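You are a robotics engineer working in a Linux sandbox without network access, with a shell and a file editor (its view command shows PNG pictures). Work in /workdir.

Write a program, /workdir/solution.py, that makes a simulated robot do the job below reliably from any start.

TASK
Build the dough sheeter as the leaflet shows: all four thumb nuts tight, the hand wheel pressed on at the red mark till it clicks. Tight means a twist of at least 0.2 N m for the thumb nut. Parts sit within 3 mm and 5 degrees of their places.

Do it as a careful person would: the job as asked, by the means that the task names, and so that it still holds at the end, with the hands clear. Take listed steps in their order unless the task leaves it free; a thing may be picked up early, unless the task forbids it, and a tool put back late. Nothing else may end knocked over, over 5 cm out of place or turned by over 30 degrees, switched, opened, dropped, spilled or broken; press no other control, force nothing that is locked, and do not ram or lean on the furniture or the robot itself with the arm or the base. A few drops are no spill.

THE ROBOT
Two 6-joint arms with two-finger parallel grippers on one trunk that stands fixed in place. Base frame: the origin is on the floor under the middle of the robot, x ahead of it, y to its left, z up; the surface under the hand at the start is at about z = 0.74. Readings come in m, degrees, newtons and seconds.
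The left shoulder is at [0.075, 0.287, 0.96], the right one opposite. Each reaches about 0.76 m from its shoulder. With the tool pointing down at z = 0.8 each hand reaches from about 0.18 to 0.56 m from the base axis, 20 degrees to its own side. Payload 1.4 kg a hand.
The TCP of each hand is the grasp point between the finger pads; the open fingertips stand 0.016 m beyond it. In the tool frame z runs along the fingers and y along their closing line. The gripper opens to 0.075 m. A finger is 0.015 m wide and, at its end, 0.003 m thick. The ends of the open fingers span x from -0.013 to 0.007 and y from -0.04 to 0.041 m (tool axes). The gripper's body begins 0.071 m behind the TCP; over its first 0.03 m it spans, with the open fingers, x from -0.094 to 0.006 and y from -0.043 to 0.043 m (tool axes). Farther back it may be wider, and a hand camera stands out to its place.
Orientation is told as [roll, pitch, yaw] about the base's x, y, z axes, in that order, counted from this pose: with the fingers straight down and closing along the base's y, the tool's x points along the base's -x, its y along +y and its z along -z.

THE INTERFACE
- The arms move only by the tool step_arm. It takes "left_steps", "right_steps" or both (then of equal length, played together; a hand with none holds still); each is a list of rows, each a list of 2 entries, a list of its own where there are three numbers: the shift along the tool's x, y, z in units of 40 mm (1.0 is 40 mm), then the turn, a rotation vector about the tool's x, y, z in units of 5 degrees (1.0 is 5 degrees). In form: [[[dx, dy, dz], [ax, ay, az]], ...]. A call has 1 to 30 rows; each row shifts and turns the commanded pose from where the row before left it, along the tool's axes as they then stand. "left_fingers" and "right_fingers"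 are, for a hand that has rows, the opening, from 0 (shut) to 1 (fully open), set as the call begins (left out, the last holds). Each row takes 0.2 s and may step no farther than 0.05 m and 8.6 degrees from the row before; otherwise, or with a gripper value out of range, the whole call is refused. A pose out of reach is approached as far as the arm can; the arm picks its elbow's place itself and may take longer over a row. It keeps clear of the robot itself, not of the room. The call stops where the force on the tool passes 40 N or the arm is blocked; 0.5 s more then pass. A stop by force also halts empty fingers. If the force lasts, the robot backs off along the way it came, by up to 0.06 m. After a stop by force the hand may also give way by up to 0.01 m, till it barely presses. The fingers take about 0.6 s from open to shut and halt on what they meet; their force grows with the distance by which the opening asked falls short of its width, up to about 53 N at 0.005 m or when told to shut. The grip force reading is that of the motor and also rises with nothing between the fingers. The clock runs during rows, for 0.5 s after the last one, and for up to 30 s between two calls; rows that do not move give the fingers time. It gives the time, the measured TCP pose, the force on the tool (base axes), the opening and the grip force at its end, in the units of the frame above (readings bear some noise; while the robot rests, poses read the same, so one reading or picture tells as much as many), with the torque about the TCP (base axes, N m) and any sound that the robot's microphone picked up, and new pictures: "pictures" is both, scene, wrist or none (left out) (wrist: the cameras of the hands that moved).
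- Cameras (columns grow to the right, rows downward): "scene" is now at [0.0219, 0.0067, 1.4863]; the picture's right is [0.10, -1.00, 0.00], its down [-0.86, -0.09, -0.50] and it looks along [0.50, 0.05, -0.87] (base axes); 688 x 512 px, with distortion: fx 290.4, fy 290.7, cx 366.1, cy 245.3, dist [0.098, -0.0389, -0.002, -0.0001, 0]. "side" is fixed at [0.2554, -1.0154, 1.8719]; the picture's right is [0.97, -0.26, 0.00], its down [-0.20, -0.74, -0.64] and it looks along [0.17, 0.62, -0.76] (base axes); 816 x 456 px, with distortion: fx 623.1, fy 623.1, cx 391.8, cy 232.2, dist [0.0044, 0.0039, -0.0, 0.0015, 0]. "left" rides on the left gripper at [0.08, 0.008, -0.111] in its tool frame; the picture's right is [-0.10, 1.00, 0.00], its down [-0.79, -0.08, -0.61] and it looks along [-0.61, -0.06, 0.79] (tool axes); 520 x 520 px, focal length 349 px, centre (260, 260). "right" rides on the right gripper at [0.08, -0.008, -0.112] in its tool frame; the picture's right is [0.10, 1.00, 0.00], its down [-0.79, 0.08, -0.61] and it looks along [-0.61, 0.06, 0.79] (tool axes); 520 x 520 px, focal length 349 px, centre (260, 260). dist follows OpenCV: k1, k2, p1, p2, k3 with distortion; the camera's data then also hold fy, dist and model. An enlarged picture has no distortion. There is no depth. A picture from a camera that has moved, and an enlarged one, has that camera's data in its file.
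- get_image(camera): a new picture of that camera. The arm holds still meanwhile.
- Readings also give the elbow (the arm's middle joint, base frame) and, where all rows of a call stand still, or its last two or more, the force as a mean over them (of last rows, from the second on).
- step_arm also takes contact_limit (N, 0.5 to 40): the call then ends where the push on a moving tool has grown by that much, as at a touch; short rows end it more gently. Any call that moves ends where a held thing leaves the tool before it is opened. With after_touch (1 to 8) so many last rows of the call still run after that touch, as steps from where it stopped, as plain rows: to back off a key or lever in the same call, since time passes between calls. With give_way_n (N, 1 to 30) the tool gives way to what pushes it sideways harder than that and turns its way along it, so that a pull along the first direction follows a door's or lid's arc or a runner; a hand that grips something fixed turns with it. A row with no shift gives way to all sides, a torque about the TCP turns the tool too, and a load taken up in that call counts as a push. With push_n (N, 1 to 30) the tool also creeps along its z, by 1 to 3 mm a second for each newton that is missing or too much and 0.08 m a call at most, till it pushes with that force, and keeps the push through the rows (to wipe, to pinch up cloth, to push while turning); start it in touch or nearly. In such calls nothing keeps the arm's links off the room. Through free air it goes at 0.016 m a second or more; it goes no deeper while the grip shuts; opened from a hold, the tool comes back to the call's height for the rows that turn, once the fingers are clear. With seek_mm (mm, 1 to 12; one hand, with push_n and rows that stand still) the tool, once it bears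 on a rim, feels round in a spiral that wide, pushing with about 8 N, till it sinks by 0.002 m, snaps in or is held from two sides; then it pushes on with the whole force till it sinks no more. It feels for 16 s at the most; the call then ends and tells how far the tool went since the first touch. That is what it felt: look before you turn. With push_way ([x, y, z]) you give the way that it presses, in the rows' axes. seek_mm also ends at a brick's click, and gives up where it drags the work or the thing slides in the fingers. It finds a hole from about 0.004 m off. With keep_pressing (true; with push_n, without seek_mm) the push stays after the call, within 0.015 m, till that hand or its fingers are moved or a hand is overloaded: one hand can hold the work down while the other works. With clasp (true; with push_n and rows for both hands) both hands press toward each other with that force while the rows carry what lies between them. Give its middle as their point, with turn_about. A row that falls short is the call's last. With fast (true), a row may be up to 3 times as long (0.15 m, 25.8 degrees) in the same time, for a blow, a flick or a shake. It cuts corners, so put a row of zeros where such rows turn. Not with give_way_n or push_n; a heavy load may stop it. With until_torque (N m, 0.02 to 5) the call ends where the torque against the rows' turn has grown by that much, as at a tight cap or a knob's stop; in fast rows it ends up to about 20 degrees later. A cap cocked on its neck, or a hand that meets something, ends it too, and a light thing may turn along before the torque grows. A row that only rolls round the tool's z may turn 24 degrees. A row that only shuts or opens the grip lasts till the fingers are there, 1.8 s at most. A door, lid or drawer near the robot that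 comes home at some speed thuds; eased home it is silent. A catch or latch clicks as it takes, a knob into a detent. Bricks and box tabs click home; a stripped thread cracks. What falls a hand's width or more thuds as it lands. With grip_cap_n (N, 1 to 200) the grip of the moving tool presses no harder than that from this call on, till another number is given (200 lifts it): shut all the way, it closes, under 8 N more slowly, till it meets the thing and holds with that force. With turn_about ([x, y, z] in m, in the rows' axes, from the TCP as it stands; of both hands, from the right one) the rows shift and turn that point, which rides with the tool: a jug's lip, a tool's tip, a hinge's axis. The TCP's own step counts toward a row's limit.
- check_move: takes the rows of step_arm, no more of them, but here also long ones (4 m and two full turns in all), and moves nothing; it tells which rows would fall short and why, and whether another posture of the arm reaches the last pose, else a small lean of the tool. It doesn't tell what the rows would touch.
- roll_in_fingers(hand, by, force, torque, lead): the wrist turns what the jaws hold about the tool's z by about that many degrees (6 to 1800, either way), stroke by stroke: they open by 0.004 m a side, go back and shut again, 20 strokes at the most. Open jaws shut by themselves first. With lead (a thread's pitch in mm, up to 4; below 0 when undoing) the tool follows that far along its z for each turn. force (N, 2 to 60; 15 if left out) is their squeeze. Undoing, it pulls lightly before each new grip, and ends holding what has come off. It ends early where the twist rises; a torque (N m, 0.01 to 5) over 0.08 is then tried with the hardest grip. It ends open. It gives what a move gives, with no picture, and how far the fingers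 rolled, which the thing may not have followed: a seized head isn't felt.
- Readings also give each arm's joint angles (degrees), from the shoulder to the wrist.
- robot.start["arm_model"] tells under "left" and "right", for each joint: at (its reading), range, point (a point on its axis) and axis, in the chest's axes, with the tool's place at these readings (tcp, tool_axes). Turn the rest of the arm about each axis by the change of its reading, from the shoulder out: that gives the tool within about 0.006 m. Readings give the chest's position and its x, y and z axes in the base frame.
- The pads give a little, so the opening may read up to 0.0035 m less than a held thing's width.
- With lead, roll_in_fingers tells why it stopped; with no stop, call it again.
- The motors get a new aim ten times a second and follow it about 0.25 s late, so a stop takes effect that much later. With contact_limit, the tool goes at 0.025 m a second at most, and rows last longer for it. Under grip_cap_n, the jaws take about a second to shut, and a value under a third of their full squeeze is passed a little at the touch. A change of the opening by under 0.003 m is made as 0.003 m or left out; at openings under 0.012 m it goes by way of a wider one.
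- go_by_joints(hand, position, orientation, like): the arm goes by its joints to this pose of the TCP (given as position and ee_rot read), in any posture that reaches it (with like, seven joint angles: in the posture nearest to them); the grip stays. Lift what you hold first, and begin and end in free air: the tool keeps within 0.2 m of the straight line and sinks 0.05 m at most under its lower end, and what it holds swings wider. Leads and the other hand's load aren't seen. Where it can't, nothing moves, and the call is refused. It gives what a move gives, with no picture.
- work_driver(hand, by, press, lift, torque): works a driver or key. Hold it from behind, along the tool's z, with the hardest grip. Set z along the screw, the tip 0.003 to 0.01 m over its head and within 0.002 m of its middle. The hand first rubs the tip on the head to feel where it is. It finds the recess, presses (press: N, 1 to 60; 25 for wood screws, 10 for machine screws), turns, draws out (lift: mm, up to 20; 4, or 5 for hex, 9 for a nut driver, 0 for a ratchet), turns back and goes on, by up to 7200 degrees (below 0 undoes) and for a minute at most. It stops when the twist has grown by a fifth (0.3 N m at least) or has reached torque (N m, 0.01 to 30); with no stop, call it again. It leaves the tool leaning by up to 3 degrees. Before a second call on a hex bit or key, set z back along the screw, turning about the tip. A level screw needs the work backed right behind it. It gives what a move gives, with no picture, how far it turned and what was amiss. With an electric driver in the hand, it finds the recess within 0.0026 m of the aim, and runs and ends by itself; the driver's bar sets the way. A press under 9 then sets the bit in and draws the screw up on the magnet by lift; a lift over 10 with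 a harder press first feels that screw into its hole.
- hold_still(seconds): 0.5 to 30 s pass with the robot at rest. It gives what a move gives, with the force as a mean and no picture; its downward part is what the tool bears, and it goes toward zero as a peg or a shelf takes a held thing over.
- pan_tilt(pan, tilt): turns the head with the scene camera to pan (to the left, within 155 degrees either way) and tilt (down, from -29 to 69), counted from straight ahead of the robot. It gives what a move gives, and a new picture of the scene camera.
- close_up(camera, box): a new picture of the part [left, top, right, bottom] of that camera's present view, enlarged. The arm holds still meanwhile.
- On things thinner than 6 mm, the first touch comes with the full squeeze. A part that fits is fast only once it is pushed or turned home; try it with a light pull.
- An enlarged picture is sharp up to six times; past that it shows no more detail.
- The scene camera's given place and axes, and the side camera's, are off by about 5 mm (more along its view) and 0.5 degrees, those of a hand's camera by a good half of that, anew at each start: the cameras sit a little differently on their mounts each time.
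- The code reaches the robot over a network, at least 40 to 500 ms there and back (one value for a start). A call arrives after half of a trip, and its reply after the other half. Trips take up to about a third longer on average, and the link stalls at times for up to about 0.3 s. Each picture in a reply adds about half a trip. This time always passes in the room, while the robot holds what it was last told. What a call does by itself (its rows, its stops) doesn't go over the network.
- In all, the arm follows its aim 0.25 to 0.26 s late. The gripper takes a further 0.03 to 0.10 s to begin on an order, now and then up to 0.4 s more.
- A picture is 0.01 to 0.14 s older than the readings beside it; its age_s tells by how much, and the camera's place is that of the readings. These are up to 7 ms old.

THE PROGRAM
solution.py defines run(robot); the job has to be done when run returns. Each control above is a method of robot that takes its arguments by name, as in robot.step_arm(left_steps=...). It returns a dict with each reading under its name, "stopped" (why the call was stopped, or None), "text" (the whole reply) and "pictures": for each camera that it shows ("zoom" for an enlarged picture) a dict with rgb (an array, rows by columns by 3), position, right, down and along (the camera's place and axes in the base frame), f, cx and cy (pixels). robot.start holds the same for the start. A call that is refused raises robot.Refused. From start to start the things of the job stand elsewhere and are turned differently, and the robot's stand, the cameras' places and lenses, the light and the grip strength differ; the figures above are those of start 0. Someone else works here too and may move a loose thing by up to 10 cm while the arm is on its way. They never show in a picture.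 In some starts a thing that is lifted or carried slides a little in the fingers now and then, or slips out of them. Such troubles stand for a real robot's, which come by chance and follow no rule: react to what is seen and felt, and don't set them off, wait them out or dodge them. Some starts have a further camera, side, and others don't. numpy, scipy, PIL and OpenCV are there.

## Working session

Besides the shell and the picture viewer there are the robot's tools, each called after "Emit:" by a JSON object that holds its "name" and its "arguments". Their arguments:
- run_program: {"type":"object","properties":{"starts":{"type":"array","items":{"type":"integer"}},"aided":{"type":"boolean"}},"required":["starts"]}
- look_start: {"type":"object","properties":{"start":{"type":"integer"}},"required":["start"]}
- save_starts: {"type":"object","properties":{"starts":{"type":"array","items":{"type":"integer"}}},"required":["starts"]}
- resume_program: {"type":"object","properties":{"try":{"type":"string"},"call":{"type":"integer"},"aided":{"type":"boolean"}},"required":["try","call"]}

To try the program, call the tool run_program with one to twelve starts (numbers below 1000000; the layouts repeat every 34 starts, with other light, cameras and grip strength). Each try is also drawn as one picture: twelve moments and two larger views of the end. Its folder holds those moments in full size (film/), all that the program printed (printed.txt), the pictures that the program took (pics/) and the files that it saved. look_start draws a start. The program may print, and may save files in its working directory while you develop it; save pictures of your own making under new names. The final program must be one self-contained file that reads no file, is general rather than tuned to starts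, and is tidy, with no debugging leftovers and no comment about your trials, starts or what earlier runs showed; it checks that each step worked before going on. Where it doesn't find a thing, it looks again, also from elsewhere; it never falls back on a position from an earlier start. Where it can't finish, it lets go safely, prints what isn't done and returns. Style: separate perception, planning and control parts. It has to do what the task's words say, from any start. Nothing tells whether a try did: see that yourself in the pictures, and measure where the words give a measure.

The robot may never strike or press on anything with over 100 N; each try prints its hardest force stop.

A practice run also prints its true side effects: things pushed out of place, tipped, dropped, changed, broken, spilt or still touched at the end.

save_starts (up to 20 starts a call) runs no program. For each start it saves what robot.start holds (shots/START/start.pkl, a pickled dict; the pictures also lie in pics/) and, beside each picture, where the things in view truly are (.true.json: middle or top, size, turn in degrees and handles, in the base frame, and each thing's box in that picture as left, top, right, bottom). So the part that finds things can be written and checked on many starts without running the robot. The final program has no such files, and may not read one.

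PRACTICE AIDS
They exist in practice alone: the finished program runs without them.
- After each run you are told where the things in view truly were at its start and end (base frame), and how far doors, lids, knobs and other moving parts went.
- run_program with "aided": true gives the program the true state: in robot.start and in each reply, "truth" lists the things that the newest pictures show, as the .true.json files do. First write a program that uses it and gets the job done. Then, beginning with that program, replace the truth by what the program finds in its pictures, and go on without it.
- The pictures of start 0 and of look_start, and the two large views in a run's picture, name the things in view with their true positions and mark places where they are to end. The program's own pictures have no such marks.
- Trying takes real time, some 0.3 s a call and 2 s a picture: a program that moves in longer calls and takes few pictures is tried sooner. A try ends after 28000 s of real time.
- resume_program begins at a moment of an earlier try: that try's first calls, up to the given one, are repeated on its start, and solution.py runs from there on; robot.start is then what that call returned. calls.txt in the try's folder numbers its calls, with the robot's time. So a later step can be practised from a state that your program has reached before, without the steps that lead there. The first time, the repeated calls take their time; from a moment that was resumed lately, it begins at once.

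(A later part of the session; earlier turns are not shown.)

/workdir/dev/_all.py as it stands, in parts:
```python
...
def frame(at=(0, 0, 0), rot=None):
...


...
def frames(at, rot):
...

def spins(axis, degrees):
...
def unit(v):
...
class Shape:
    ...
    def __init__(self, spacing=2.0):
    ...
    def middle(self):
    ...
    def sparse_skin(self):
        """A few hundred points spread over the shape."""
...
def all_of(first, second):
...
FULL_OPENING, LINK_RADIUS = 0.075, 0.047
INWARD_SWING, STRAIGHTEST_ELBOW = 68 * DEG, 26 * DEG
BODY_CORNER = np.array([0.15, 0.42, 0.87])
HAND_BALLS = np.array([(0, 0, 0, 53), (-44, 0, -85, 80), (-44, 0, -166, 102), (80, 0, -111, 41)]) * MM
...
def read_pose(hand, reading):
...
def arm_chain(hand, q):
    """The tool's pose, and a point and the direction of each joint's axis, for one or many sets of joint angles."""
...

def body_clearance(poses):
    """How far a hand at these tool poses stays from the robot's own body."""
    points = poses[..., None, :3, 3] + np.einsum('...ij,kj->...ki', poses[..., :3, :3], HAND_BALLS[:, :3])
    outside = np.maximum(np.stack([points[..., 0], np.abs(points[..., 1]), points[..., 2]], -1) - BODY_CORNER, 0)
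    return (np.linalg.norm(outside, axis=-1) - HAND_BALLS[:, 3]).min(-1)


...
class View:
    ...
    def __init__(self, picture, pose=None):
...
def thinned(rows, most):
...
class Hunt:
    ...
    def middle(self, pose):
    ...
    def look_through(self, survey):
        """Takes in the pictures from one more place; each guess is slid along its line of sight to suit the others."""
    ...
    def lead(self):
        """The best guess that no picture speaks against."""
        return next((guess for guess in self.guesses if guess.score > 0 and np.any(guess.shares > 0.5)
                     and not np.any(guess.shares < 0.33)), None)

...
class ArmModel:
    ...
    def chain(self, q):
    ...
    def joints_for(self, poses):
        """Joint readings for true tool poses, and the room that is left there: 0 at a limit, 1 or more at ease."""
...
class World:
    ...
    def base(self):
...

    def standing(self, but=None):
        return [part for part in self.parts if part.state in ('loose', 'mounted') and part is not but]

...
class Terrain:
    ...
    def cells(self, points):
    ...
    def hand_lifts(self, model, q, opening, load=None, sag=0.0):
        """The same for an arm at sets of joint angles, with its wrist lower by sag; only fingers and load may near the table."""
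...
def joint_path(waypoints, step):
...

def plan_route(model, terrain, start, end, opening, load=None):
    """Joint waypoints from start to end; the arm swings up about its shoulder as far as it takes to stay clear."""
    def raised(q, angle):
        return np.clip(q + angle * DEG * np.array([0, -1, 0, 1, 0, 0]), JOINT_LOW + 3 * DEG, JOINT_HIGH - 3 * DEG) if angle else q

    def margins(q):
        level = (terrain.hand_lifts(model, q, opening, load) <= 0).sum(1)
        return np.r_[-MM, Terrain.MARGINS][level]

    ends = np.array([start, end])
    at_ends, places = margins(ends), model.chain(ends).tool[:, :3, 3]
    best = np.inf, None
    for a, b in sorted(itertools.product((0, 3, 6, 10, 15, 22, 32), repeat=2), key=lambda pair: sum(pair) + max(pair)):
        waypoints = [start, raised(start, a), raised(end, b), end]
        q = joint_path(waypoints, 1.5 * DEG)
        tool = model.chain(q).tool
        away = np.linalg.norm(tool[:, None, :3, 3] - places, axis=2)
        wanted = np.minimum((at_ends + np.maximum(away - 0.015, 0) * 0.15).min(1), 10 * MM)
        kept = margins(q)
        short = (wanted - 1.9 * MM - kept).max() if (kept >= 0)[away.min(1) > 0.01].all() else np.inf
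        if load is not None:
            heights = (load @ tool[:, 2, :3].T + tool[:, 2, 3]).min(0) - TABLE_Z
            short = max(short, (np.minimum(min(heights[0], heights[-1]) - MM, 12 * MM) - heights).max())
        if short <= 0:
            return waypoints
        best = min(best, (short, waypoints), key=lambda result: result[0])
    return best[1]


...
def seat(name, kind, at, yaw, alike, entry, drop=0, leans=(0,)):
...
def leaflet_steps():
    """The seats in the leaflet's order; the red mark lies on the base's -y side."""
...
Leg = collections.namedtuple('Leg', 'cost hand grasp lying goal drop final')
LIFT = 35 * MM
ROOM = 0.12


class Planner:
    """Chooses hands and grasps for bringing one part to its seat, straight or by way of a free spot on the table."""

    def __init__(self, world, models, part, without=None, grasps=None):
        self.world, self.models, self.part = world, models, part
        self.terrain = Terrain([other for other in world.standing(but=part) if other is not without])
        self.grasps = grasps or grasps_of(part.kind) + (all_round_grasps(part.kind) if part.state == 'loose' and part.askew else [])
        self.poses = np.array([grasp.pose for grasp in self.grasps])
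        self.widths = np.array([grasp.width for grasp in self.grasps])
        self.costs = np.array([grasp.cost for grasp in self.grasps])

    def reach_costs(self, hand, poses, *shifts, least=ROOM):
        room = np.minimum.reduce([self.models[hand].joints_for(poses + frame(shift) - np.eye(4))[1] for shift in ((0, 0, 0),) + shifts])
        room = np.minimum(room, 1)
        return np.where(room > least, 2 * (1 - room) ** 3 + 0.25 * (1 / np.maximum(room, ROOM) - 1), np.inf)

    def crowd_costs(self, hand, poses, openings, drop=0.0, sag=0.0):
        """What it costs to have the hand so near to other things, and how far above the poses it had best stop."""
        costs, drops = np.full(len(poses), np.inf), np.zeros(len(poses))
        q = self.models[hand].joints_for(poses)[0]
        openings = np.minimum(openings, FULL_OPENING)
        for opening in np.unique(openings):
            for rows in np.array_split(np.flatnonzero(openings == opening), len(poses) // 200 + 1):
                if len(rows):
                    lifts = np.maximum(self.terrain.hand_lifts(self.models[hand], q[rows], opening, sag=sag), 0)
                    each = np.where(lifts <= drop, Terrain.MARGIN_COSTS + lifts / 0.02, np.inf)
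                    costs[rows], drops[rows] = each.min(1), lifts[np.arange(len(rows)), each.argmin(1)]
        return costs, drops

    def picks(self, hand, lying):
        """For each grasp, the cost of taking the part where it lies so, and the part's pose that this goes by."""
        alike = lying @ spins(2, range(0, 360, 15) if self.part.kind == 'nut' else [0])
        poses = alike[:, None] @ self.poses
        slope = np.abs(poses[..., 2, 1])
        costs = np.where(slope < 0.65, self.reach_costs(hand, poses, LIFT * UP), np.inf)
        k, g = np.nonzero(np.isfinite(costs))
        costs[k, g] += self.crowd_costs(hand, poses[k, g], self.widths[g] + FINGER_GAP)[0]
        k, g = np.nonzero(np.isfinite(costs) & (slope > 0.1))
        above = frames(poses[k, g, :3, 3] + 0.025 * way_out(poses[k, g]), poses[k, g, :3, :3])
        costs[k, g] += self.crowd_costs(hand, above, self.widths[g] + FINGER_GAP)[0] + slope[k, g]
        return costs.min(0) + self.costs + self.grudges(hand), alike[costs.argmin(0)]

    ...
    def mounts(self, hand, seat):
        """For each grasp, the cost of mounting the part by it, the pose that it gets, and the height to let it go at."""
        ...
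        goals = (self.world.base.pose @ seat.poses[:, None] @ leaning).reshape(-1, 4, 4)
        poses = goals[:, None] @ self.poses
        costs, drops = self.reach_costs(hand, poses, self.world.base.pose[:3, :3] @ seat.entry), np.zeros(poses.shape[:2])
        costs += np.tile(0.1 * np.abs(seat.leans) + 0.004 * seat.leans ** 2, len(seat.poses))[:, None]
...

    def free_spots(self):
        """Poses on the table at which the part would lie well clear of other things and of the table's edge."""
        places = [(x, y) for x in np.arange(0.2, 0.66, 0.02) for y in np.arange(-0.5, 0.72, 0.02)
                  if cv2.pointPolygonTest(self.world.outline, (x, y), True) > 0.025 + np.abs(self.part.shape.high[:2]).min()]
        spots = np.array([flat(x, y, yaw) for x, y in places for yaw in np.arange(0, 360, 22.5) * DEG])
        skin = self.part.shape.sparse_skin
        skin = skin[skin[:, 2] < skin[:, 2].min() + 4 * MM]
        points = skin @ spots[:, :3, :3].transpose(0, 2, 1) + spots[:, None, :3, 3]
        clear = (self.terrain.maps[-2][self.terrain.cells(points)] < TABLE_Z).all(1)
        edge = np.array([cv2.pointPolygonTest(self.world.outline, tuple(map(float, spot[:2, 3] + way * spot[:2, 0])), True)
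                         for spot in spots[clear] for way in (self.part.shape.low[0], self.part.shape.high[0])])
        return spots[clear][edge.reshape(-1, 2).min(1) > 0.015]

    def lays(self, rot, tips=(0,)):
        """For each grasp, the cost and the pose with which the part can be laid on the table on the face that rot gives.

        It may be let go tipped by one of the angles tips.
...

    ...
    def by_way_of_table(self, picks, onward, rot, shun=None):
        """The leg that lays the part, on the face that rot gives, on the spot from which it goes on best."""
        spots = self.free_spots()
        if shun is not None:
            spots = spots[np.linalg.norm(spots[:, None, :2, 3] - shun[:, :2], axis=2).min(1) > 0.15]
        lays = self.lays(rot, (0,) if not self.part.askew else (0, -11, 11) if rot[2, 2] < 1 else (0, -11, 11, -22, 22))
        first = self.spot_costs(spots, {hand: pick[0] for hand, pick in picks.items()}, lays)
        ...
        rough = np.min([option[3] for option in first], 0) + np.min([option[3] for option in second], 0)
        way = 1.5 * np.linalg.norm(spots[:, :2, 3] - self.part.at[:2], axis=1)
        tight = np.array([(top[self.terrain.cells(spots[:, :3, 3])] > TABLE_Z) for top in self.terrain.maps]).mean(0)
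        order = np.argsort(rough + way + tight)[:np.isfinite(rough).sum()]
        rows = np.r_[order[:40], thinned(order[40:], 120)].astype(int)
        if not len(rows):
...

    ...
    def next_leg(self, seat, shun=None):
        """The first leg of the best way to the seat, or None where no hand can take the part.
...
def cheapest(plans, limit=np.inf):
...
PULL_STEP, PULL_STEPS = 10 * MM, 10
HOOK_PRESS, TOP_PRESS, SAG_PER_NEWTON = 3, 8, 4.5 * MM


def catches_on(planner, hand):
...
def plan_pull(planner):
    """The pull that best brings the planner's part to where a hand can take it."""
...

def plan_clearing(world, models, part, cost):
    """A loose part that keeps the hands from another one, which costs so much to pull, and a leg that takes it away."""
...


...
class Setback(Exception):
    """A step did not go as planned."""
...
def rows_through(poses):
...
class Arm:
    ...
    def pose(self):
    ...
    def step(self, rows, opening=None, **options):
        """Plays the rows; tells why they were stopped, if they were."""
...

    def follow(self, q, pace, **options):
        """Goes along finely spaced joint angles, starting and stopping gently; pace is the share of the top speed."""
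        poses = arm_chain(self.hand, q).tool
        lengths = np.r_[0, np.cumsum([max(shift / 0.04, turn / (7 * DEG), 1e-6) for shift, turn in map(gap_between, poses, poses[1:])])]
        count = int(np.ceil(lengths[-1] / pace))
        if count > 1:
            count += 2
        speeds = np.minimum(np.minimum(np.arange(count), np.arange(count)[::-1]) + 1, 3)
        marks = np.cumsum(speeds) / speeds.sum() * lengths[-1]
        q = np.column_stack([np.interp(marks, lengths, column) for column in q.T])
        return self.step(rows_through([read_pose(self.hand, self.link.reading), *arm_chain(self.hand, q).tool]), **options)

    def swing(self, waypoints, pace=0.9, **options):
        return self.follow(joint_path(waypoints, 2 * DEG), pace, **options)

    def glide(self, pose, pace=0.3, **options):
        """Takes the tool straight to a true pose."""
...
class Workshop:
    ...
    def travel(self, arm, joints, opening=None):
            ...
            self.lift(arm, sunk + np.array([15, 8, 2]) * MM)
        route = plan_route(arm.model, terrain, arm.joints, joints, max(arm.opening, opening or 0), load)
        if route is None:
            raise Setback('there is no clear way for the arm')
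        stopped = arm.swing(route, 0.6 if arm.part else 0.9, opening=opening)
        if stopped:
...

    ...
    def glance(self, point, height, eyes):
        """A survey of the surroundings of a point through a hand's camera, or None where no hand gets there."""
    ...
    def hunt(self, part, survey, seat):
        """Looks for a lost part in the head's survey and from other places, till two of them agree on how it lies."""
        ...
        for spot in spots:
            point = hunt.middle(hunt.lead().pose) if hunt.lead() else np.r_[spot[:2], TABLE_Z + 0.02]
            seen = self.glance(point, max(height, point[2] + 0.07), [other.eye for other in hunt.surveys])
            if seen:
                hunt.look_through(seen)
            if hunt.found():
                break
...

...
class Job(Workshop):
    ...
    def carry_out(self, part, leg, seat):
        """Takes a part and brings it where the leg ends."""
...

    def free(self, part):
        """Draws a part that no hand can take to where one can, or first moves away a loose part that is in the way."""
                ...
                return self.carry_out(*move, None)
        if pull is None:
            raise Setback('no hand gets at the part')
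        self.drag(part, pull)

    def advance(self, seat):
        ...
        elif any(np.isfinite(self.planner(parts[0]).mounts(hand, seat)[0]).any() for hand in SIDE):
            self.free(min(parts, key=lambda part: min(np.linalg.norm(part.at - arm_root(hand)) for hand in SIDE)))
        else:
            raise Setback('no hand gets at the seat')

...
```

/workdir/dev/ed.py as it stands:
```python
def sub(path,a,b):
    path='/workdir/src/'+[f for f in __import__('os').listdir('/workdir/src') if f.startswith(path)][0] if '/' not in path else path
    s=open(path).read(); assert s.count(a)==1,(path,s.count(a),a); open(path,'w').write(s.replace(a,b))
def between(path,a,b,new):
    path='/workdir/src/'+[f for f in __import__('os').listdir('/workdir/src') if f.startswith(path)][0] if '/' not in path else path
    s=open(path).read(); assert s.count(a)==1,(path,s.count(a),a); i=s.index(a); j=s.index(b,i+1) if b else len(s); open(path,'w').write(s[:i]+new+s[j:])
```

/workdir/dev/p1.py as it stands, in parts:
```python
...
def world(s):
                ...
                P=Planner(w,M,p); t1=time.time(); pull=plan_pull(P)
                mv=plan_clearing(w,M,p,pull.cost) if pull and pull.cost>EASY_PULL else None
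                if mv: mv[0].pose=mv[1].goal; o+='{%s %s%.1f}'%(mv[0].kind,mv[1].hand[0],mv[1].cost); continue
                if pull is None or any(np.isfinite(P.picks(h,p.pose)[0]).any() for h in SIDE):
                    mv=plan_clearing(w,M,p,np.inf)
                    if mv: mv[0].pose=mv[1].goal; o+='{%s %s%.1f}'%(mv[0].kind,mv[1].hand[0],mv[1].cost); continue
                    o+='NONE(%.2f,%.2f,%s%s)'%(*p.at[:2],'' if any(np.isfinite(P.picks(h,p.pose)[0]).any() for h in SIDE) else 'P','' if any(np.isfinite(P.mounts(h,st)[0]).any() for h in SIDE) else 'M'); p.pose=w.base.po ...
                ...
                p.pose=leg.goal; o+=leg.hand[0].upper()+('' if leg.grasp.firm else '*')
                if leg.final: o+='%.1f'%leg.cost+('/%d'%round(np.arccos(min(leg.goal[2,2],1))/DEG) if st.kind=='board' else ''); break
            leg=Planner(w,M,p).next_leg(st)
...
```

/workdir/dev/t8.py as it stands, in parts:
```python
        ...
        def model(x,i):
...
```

```bash
cd /workdir/dev; export OMP_NUM_THREADS=1 OPENBLAS_NUM_THREADS=1; cat > /tmp/e4.py <<'EOF'
from ed import *
sub('c_', "INWARD_SWING, STRAIGHTEST_ELBOW = 68 * DEG, 26 * DEG\n", "INWARD_SWING, STRAIGHTEST_ELBOW, STEADY_ELBOW = 68 * DEG, 26 * DEG, 46 * DEG\n")
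sub('c_', "def body_clearance(", '''def unsteadiness(q):
    """0 for an arm that comes to rest at once, up to 1 for one so stretched that it sways after each move."""
    return np.clip((STEADY_ELBOW - q[..., 2]) / (STEADY_ELBOW - STRAIGHTEST_ELBOW), 0, 1)


def body_clearance(''')
between('h_', "    def follow(", "    def swing(", '''    def follow(self, q, pace, **options):
        """Goes along finely spaced joint angles, starting and stopping gently; pace is the share of the top speed."""
        poses = arm_chain(self.hand, q).tool
        shifts, turns = np.transpose(list(map(gap_between, poses, poses[1:])))
        bends = np.abs(np.diff(q[:, 2])) * np.sqrt(unsteadiness(q[1:]))
        lengths = np.r_[0, np.cumsum(np.maximum.reduce([shifts / 0.04, turns / (7 * DEG), bends / (3 * DEG)]) + 1e-6)]
        count = int(np.ceil(lengths[-1] / pace))
        if count > 1:
            count += 2
        speeds = np.minimum(np.minimum(np.arange(count), np.arange(count)[::-1]) + 1, 3)
        marks = np.cumsum(speeds) / speeds.sum() * lengths[-1]
        q = np.column_stack([np.interp(marks, lengths, column) for column in q.T])
        rows = rows_through([read_pose(self.hand, self.link.reading), *arm_chain(self.hand, q).tool])
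        return self.step(rows + [STILL] * int(9 * np.sqrt(unsteadiness(q[-1]))), **options)

''')
between('g_', "    def reach_costs(", "    def crowd_costs(", '''    def reach_costs(self, hand, poses, *shifts, least=ROOM, sway=0.0):
        """What it costs to reach the poses, also shifted; sway is the cost of an arm that is stretched all the way."""
        joints, rooms = zip(*(self.models[hand].joints_for(poses + frame(shift) - np.eye(4)) for shift in ((0, 0, 0),) + shifts))
        room = np.minimum(np.minimum.reduce(rooms), 1)
        costs = 2 * (1 - room) ** 3 + 0.25 * (1 / np.maximum(room, ROOM) - 1) + sway * unsteadiness(joints[0])
        return np.where(room > least, costs, np.inf)

''')
sub('g_', "self.reach_costs(hand, poses, LIFT * UP), np.inf)", "self.reach_costs(hand, poses, LIFT * UP, sway=1), np.inf)")
sub('g_', "costs, drops = self.reach_costs(hand, poses, self.world.base.pose[:3, :3] @ seat.entry), np.zeros(poses.shape[:2])",
    "costs, drops = self.reach_costs(hand, poses, self.world.base.pose[:3, :3] @ seat.entry, sway=3), np.zeros(poses.shape[:2])")
between('g_', "    def free_spots(", "    def lays(", '''    def free_spots(self):
        """Poses on the table at which the part would lie clear of other things, and what each costs for its nearness to
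        them and to the table's edge."""
        shape, terrain = self.part.shape, self.terrain
        places = np.array(list(itertools.product(np.arange(0.2, 0.66, 0.015), np.arange(-0.5, 0.82, 0.015), [TABLE_Z])))
        places = places[(self.world.inland(places) > 0.02) & (terrain.maps[-1][terrain.cells(places)] < TABLE_Z)]
        spots = all_of(frames(places, np.eye(3)), spins(2, np.arange(0, 360, 22.5)))
        rim = thinned(shape.sparse_skin[shape.sparse_skin[:, 2] < shape.low[2] + 4 * MM], 150)
        corners = np.array(list(itertools.product(*zip(shape.low, shape.high))))
        rim, corners = (np.einsum('nij,kj->nki', spots[:, :3, :3], points) + spots[:, None, :3, 3] for points in (rim, corners))
        near = (terrain.maps[3:, terrain.cells(rim)] > TABLE_Z).any(2)
        costs = 0.8 * near.sum(0) + 12 * np.maximum(SAFE_INLAND - self.world.inland(spots[:, :3, 3]), 0)
        free = ~near[0] & (self.world.inland(corners).min(1) > 3 * MM)
        return spots[free], costs[free]

''')
sub('g_', "LIFT = 35 * MM\nROOM = 0.12\n", "LIFT, ROOM, SAFE_INLAND = 35 * MM, 0.12, 0.13\n")
sub('f_', '''    def standing(self, but=None):''', '''    def inland(self, points):
        """How far the points lie inside the table's edge."""
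        inward = unit(np.roll(self.outline, 1, 0) - self.outline)[:, ::-1] * (-1, 1)
        inward *= np.sign(((self.outline.mean(0) - self.outline) * inward).sum(1, keepdims=True))
        return (points[..., :2] @ inward.T - (self.outline * inward).sum(1)).min(-1)

    def standing(self, but=None):''')
between('g_', "        spots = self.free_spots()\n", "        lays = self.lays(rot, (0,) if", '''        spots, way = self.free_spots()
        way += 1.5 * np.linalg.norm(spots[:, :2, 3] - self.part.at[:2], axis=1)
        if shun is not None:
            away = np.linalg.norm(spots[:, None, :2, 3] - shun[:, :2], axis=2).min(1) > 0.11 + self.part.shape.high[0]
            spots, way = spots[away], way[away]
''')
between('g_', "        way = 1.5 * np.linalg.norm(spots[:, :2, 3] - self.part.at[:2], axis=1)\n        tight", "        rows = np.r_[order[:40]", '''        order = np.argsort(rough + way)[:np.isfinite(rough).sum()]
''')
sub('g_', "def __init__(self, world, models, part, without=None, grasps=None):", "def __init__(self, world, models, part, without=(), grasps=None):")
sub('g_', "if other is not without])", "if other not in without])")
between('g_', "def plan_clearing(", None, '''def plan_clearing(world, models, part, seat, cost):
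    """A loose part that keeps another one from its seat, and a leg that takes it away; cost is that of pulling the other."""
    loose = [other for other in world.standing(but=part) if other.state == 'loose' and other.kind in SMALL_PARTS]
    loose.sort(key=lambda other: np.linalg.norm(other.at - part.at))
    for without in [[other] for other in loose[:3]] + [loose] * bool(loose):
        planner = Planner(world, models, part, without)
        leg = planner.next_leg(seat)
        if leg:
            lane = np.array([part.at, leg.goal[:3, 3]][:2 - leg.final])
        elif cheapest([plan_pull(planner)], cost - 2):
            lane = np.linspace(part.at, min(map(arm_root, SIDE), key=lambda root: np.linalg.norm(root - part.at)), 12)[:6]
        else:
            continue
        distances = [np.linalg.norm((lane - other.at)[:, :2], axis=1).min() for other in without]
        other = without[np.argmin(distances)]
        if min(distances) < 0.11 + other.shape.high[0]:
            move = Planner(world, models, other).next_leg(next(seat for seat in leaflet_steps() if seat.kind == other.kind), lane)
            if move:
                return other, move
    return None
''')
sub('g_', "HOOK_PRESS, TOP_PRESS, SAG_PER_NEWTON = 3, 8, 4.5 * MM\n", "HOOK_PRESS, TOP_PRESS, SAG_PER_NEWTON = 3, 8, 4.5 * MM\nSMALL_PARTS = ('block', 'spacer', 'clamp', 'nut', 'wheel')\n")
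between('j_', "    def free(self, part):", "        if pull is None:\n", '''    def free(self, part, seat):
        """Draws a part to where a hand can take it, or first moves away a loose part that is in its way."""
        planner = self.planner(part)
        pull, at_hand = plan_pull(planner), any(np.isfinite(planner.picks(hand, part.pose)[0]).any() for hand in SIDE)
        if at_hand or pull is None or pull.cost > EASY_PULL:
            move = plan_clearing(self.world, self.models, part, seat, -np.inf if at_hand else pull.cost if pull else np.inf)
            if move:
                return self.carry_out(*move, None)
''')
sub('j_', "for hand in SIDE)))\n", "for hand in SIDE)), seat)\n")
# ---- carrying low
sub('g_', "def plan_route(", '''def low_way(model, terrain, start, end, opening, load):
    """The joint angles along which a load gets nearest to end without rising, so that it cannot fall far."""
    tool = model.chain(joint_path([start, end], 1.5 * DEG)).tool
    heights = (load @ tool[:, 2, :3].T + tool[:, 2, 3]).min(0)
    if heights[-1] < heights[0] + 0.02:
        return [start]
    tool[:, 2, 3] -= heights - heights[0]
    q, room = model.joints_for(tool)
    blocked = (terrain.hand_lifts(model, q, opening, load)[:, -2] > 0) | (room < 0.1) | (np.linspace(0, 1, len(q)) > 0.8)
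    return [start, *q[1:max(np.argmax(blocked) - 2, 0)]]


def plan_route(''')
sub('i_', '''        route = plan_route(arm.model, terrain, arm.joints, joints, max(arm.opening, opening or 0), load)
        if route is None:
            raise Setback('there is no clear way for the arm')
        stopped = arm.swing(route, ''', '''        *low, start = low_way(arm.model, terrain, arm.joints, joints, arm.opening, load) if arm.part else [arm.joints]
        route = plan_route(arm.model, terrain, start, joints, max(arm.opening, opening or 0), load)
        if route is None:
            raise Setback('there is no clear way for the arm')
        stopped = arm.swing(low + route, ''')
# ---- hunting
sub('ee', "if guess.score > 0 and", "if guess.score > 12 and")
sub('i_', '''            point = hunt.middle(hunt.lead().pose) if hunt.lead() else np.r_[spot[:2], TABLE_Z + 0.02]
            seen = self.glance(point, max(height, point[2] + 0.07), [other.eye for other in hunt.surveys])
            if seen:
                hunt.look_through(seen)
''', '''            for point in ([hunt.middle(hunt.lead().pose)] if hunt.lead() else []) + [np.r_[spot[:2], TABLE_Z + 0.02]]:
                seen = self.glance(point, max(height, point[2] + 0.07), [other.eye for other in hunt.surveys])
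                if seen:
                    hunt.look_through(seen)
                    break
''')
sub('/workdir/dev/p1.py', '''                mv=plan_clearing(w,M,p,pull.cost) if pull and pull.cost>EASY_PULL else None
''', '''                ah=any(np.isfinite(P.picks(h,p.pose)[0]).any() for h in SIDE)
                mv=plan_clearing(w,M,p,st,-np.inf if ah else pull.cost if pull else np.inf) if ah or pull is None or pull.cost>EASY_PULL else None
''')
sub('/workdir/dev/p1.py', "mv=plan_clearing(w,M,p,np.inf)\n", "mv=None\n")
sub('/workdir/dev/p1.py', "o+='{%s %s%.1f}'%(mv[0].kind,mv[1].hand[0],mv[1].cost); continue\n                if pull", "o+='{%s %s%.1f}'%(mv[0].kind,mv[1].hand[0],mv[1].cost); leg=Planner(w,M,p).next_leg(st); continue\n                if pull")
sub('/workdir/dev/p1.py', "if leg.final: o+=", "if not leg.final: o+='@%d'%(w.inland(leg.goal[:3,3])*100)\n                if leg.final: o+=")
EOF
PYTHONPATH=.:$PYTHONPATH python3 /tmp/e4.py;  (python3 p1.py 2 18 17 > /tmp/pa.txt 2>&1 &) ; python3 p1.py 5 10 14; sleep 10; cat /tmp/pa.txt
```

```text
5 [0.51 0.19] blo:L1.5 blo:R2.5 pla:L0.7 boa:L*@19L2.0/3 boa:R*@12L1.2/0 spa:L2.6 spa:{wheel r3.3}<r2.9 8N 100mm -48° out50 2s>R3.0 blo:R@12L0.4 blo:R1.3 dri:L0.1 cla:L1.8 cla:L2.0 gua:L0.5 nut:L0.2(l140 t18 2.8) nut:L0.2(l160 t10 2.7) nut:L0.3(l120 t36 3.5) nut:L0.2(l200 t10 2.4) whe:R0.5 22s
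10 [0.56 0.17] blo:L2.3 blo:R3.2 pla:L0.3 boa:L*@16L4.0/12 boa:<r2.2 3N 20mm -8° out54 5s>R*@3L1.1/0 spa:L1.3 spa:R3.9 blo:R@13L0.5 blo:R2.5 dri:L0.2 cla:L1.9 cla:R4.0 gua:L3.8 nut:L0.4(l120 t36 3.5) nut:L0.4(l120 t36 3.5) nut:L0.7(l80 t41 4.3) nut:L0.2(l160 t10 2.8) whe:R4.9 17s
14 [0.49 0.21] blo:L1.5 blo:L2.0 pla:L0.7 boa:L*@14L1.1/3 boa:R*@10L1.3/3 spa:L1.2 spa:L1.4 blo:L1.0 blo:R1.3 dri:L0.2 cla:L1.8 cla:R2.4 gua:L2.4 nut:L0.1(l200 t10 2.5) nut:L0.1(l200 t10 2.4) nut:L0.2(l140 t25 3.0) nut:L0.1(l200 t0 2.4) whe:<r0.2 3N 100mm -1° out50 5s>R@28R0.5 16s
2 [0.45 0.22] blo:L1.5 blo:L1.8 pla:L0.3 boa:L1.6/3 boa:L*@21L0.7/0 spa:L1.1 spa:{wheel r3.3}<r2.7 8N 99mm -47° out50 2s>R2.7 blo:R@14L0.3 blo:R1.1 dri:L0.1 cla:L1.8 cla:L2.2 gua:L0.4 nut:L0.1(l200 t0 2.4) nut:L0.1(l200 t0 2.4) nut:L0.2(l200 t10 2.5) nut:L0.1(l200 t0 2.4) whe:R0.5 23s
18 [0.55 0.07] blo:L2.0 blo:R2.0 pla:L0.7 boa:L*@18L3.7/9 boa:R*@29R1.4/0 spa:R@14L1.6 spa:R1.9 blo:L0.7 blo:R0.7 dri:L0.3 cla:R@12L1.8 cla:<r-0.8 3N 50mm 14° out50 3s>R1.8 gua:L1.0 nut:L0.4(l120 t36 3.5) nut:R0.4(r120 t36 3.4) nut:R0.7(r80 t41 4.3) nut:L0.1(l160 t10 2.8) whe:<r1.4 3N 100mm 0° out50 5s>R0.9 24s
```

```bash
cd /workdir; ls; ls src dev; wc -l src/*; cat dev/build.py; cat dev/main_dev.py; cat dev/harness.py
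```

```text
dev
pics
runs
shots
solution.py
src
start0
dev:
__pycache__
_all.py
build.py
ck.py
cl.sh
core.py
ed.py
h1.py
harness.py
kin.py
lg.sh
ln.sh
main_dev.py
main_noscrew.py
mk.sh
models0.py
ov.py
p1.py
p2.py
sheet.py
sv.py
t1.py
t10.py
t11.py
t12.py
t13.py
t14.py
t15.py
t2.py
t3.py
t4.py
t5.py
t6.py
t7.py
t8.py
t9.py
xlib.py

src:
a_geom.py
b_parts.py
c_robot.py
d_vision.py
e_survey.py
ee_hunt.py
f_track.py
g_plan.py
h_control.py
i_job.py
j_steps.py
   281 src/a_geom.py
   136 src/b_parts.py
   129 src/c_robot.py
   225 src/d_vision.py
   193 src/e_survey.py
   158 src/ee_hunt.py
   344 src/f_track.py
   563 src/g_plan.py
   128 src/h_control.py
   284 src/i_job.py
   297 src/j_steps.py
  2738 total
import glob
open('/workdir/solution.py','w').write(''.join(open(f).read() for f in sorted(glob.glob('/workdir/src/*.py'))))
import sys
sys.path.insert(0,'/workdir/dev')
from harness import *
def run(robot):
    w=Job(robot); w.prepare()
    pickle.dump((w.world.outline,[(p.kind,p.pose) for p in w.world.parts]),open('world.pkl','wb'))
    play(w)
import os
os.environ['OMP_NUM_THREADS']=os.environ['OPENBLAS_NUM_THREADS']='1'
from core import *
import core, traceback
cv2.setNumThreads(1)
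LOG=open('log.txt','a',buffering=1); N=dict(calls=0,looks=0)
TRUTH=[]
def log(*a): print(*a,file=LOG)
def f(v,k=1,n=1): return '['+' '.join('%.*f'%(n,x*k) for x in np.ravel(v))+']'
def tw(t): return f(t[:3],1e3)+f(t[3:],1/DEG)
SEEN={}
def watch(T):
    for name in {t['name'] for t in T}:
        new=[t for t in T if t['name']==name]; old=SEEN.setdefault(name,[]); left=list(range(len(old))); rest=[]
        for t in new:
            k=min(left,key=lambda k:np.linalg.norm(np.subtract(old[k]['centre'],t['centre'])),default=None)
            if k is not None and np.linalg.norm(np.subtract(old[k]['centre'],t['centre']))<0.0025: left.remove(k)
            else: rest.append(t)
        for t in rest:
            k=min(left,key=lambda k:np.linalg.norm(np.subtract(old[k]['centre'],t['centre'])),default=None)
            if k is None or len(old)<KIT.get(KIND.get(name),1): old.append(t); continue
            left.remove(k); w=N.get('job'); held=w and any(a.part and a.part.kind==KIND.get(name) for a in w.arms.values())
            if not held: log('   MOVED',name,f(old[k]['centre'],1e3,0),'->',f(t['centre'],1e3,0),'yaw',old[k]['yaw'],t['yaw'],'tilt',t.get('tilt'))
            old[k]=t
_call=Link.call
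def call(self,control,**a):
    t0=time.time()
    try: r=_call(self,control,**a)
    except Setback as e: log('REFUSED',e); raise
    N['calls']+=1
    if r.get('truth') and control=='get_image': TRUTH[:]=r['truth']
    if r.get('truth') and control=='close_up':
        for t in r['truth']: TRUTH[:]=[u for u in TRUTH if u['name']!=t['name'] or np.linalg.norm(np.subtract(u['centre'],t['centre']))>0.004]+[t]
    if r.get('truth'): watch(r['truth'])
    if control not in('get_image','close_up','pan_tilt'):
        h=a.get('hand') or ('right' if 'right_steps' in a else 'left'); o=' '.join('%s=%s'%('f' if 'fingers' in k else k,round(v*75,1) if 'fingers' in k else v) for k,v in a.items() if 'steps' not in k and v is not None and k!='push_way')
        log('  #%d %.0fs(%.0f) %s n%d'%(N['calls'],r['time_s'],time.time()-t0,h[0],len(a.get(h+'_steps',()))),f(r[h+'_position'],1e3),f(r[h+'_ee_rot']),'F',f(r[h+'_wrist_force'],1,0),'T',f(r[h+'_torque'],1,2),'w%.1f g%.0f'%(r[h+'_gripper_width']*1e3,r[h+'_grasp_force']),o or '',r['stopped'] or '',
            {k:v for k,v in r.items() if not k.startswith(('left_','right_','chest','head','stopped','left joints','right joints')) and k not in('stopped','text','time_s','pictures','truth')} or '')
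        open('texts.txt','a').write('#%d %s\n'%(N['calls'],r['text']))
    return r
Link.call=call
_glide=Arm.glide
def glide(self,pose,*a,**k):
    t0=twist_between(self.pose,pose); r=_glide(self,pose,*a,**k); log('     glide',tw(t0),'left',tw(twist_between(self.pose,pose))); return r
Arm.glide=glide
_look=Workshop.look
def look(self,arm,focus=None,*a,**k):
    N['job']=self; p0=arm.pose; g0=arm.grip; f0=focus.pose if focus else None
    v=_look(self,arm,focus,*a,**k); N['looks']+=1
    s='  look%d %s ok%d tool%s'%(N['looks'],arm.hand[0],v.located,tw(twist_between(p0,arm.pose)))
    if arm.part: s+=' grip%.2f%s'%(v.shares[arm.part],tw(twist_between(g0,arm.grip)))
    if focus: s+=' focus%.2f%s'%(v.shares.get(focus,-1),tw(twist_between(f0,focus.pose)))
    P=arm.part or focus or N.get('last')
    if P is not None and TRUTH and not isinstance(P,dict):
        c=carry(arm.pose@arm.grip if arm.part else P.pose,(P.shape.low+P.shape.high)/2)
        T=[t for t in TRUTH if KIND.get(t['name'])==P.kind]
        if T: t=min(T,key=lambda t:np.linalg.norm(t['centre']-c)); s+=' EST-TRUE%s ray%s'%(f(c-t['centre'],1e3),f(unit(c-v.pose[:3,3]),1,2))+(' tilt%s'%t['tilt'] if t.get('tilt') else '')
    N['last']=P
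    if P is not None and not arm.part and not focus: s+=' last%.2f'%v.shares.get(P,-1)
    s+=' B%.2f'%v.base_share
    log(s,'low:',' '.join('%s%.2f'%(p.kind[:3],x) for p,x in v.shares.items() if x<0.5))
    B=[p.body for p in self.world.standing()]; H=[(arm.part.shape,v.pose@inverse(arm.eye.mount)@arm.grip)] if arm.part else []
    im=draw(v,B,H); im=draw(v,H,(),im=im,col=(255,0,255)) if H else im
    os.makedirs('ov',exist_ok=True); cv2.imwrite('ov/%03d.jpg'%N['looks'],im[...,::-1])
    if N.get('second'):
        u=N.pop('second'); im=draw(u,B,H); im=draw(u,H,B,im=im,col=(255,0,255)); im[cv2.resize(u.blind.astype(np.uint8),None,fx=2,fy=2)>0]//=2; cv2.imwrite('ov/h%03d.jpg'%N['looks'],im[...,::-1])
    return v
Workshop.look=look
_hv=Workshop.head_view
def hv(self,p,half):
    v=_hv(self,p,half)
    if half<0.25: N['second']=v
    return v
Workshop.head_view=hv
_lt=Hunt.look_through
def lt(self,survey):
    t0=time.time(); N['hunts']=N.get('hunts',0)+1
    if len(self.surveys)==0: self.tag=N['hunts']; self.hints=[g.pose for g in self.guesses]
    _lt(self,survey)
    T=[t for t in TRUTH if KIND.get(t['name'])==self.kind]
    def near(g):
        if not T: return ''
        c=self.middle(g.pose); t=min(T,key=lambda t:np.linalg.norm(t['centre']-c)); return ' EST-TRUE%s tilt%s'%(f(c-t['centre'],1e3),t.get('tilt'))
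    log('  HUNT%d %s views%d %.0fs found%d'%(self.tag,self.kind,len(self.surveys),time.time()-t0,self.found()))
    for g in self.guesses[:3]: log('     %s%.0f'%('*' if g is self.lead() else ' ',g.score),f(g.shares,1,2),f(self.middle(g.pose),1e3,0),'up',f(g.pose[2,:3],1,2),near(g))
    pickle.dump(dict(kind=self.kind,last=self.last,known=[([k for k in SHAPES if SHAPES[k] is s][0],p) for s,p in self.known],hints=self.hints,outline=survey.outline,truth=T,
        surveys=[[dict(jpg=cv2.imencode('.png',v.rgb)[1],f=v.f,centre=v.centre,pose=v.pose,blind=np.packbits(v.blind)) for v in s.views] for s in self.surveys]),open('hunt%02d.pkl'%self.tag,'wb'))
Hunt.look_through=lt
_learn=ArmModel.learn
def learn(self,q,expected,seen,cov):
    w=N['job']; a=w.arms[self.hand]
    with open('looks.pkl','ab') as fh: pickle.dump((self.hand,q,expected,seen,cov,a.part.kind if a.part else None,a.eye.mount,self.chain(q).tool,N['looks']+1),fh)
    _learn(self,q,expected,seen,cov)
ArmModel.learn=learn
def traced(name):
    C=Workshop if hasattr(Workshop,name) else Job; fn=getattr(C,name)
    def g(self,*a,**k):
        log(name.upper(),*[x.hand if isinstance(x,Arm) else x.kind+f(x.at,1e3,0) if isinstance(x,Part) else x.name if isinstance(x,Seat) else 'cost%.1f drop%.0f final%d grasp%s'%(x.cost,x.drop*1e3,x.final,f(x.grasp.pose[:3,3],1e3,0)+f(x.grasp.pose[:3,2],1,2)) if isinstance(x,Leg) else 'pull %s cost%.1f %dN way%s z%s'%(x.hand,x.cost,x.press,f(x.way,1e3,0),f(x.start[:3,2],1,2)) if isinstance(x,Pull) else '' for x in a])
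        try: return fn(self,*a,**k)
        except Setback as e: log('SETBACK in',name,e); raise
        except Exception as e: log('SETBACK EXC',traceback.format_exc()); raise
    setattr(C,name,g)
for n in ('take','put_down','lower_onto','complete','calibrate','drag','screw_down','press_on','withdraw','survey','hunt','check_seated','free','peck_around','ease','lay_aside'):
    if hasattr(Job,n): traced(n)
def save(w,tag):
    st=dict(outline=w.world.outline,parts=[(p.kind,p.pose,p.state) for p in w.world.parts],N={k:v for k,v in N.items() if k not in('last','job','second')},head=w.head,
        arms={h:(a.model.errors,a.model.covariance,a.eye.told,a.eye.mount,a.calibrated,w.world.parts.index(a.part) if a.part else None,a.grip) for h,a in w.arms.items()},legs={h:a.leg and (tuple(a.leg._replace(grasp=tuple(a.leg.grasp)))) for h,a in w.arms.items()})
    st['head']=(w.head.whole.__dict__,w.head.error); pickle.dump(st,open('ck_%s.pkl'%tag,'wb')); log('CHECKPOINT',tag,'call',N['calls'])
def load(robot,path):
    st=pickle.load(open(path,'rb')); N.update(st['N'])
    s0=pickle.load(open('/workdir/shots/0/start.pkl','rb'))
    class R0: start=s0
    w=Job(R0); w.link.robot=robot
    w.link.reading=robot.start if 'left_position' in robot.start else None
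    if w.link.reading is None: w.link.call('hold_still',seconds=0.5)
    w.world.outline=st['outline']; w.head.whole=View.__new__(View); w.head.whole.__dict__,w.head.error=st['head']
    for k,p,s in st['parts']: w.world.add(k,p).state=s
    for h,a in w.arms.items():
        a.model.errors,a.model.covariance,a.eye.told,a.eye.mount,a.calibrated,i,a.grip=st['arms'][h]; a.part=None if i is None else w.world.parts[i]
        l=st.get('legs',{}).get(h)
        if l: a.leg=Leg(*l); a.leg=a.leg._replace(grasp=Grasp(*a.leg.grasp))
    return w
def snap(w,name,at=None,half=0.16):
    whole=View(w.link.call('get_image',camera='scene')['pictures']['scene']); at=w.world.base.at+[0,0,.05] if at is None else at
    hf=half*whole.f/0.8*whole.size/whole.size[0]*1.3; m=whole.project(at)
    z=w.link.call('close_up',camera='scene',box=[int(v) for v in np.r_[m-hf,m+hf]])['pictures']['zoom']; cv2.imwrite(name+'.jpg',z['rgb'][...,::-1])

_survey=Workshop.survey
def survey(self,*a):
    _survey(self,*a); log('WORLD missing',self.world.unseen(),[(p.kind[:3],p.state[0],f(p.at,1e3,0)) for p in self.world.parts if p.state!='mounted'])
Workshop.survey=survey
def play(w,first=0,last=18):
    t0=time.time()
    for i,st in list(enumerate(leaflet_steps()))[first:last]:
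        save(w,i)
        if not w.complete(st): print('FAILED',i,st.name); break
    else: save(w,i+1); print('ALL DONE')
    try: w.withdraw()
    except Setback as e: print('withdraw',e)
    snap(w,'end'); print('calls',N['calls'],'real %.0f s'%(time.time()-t0))
```

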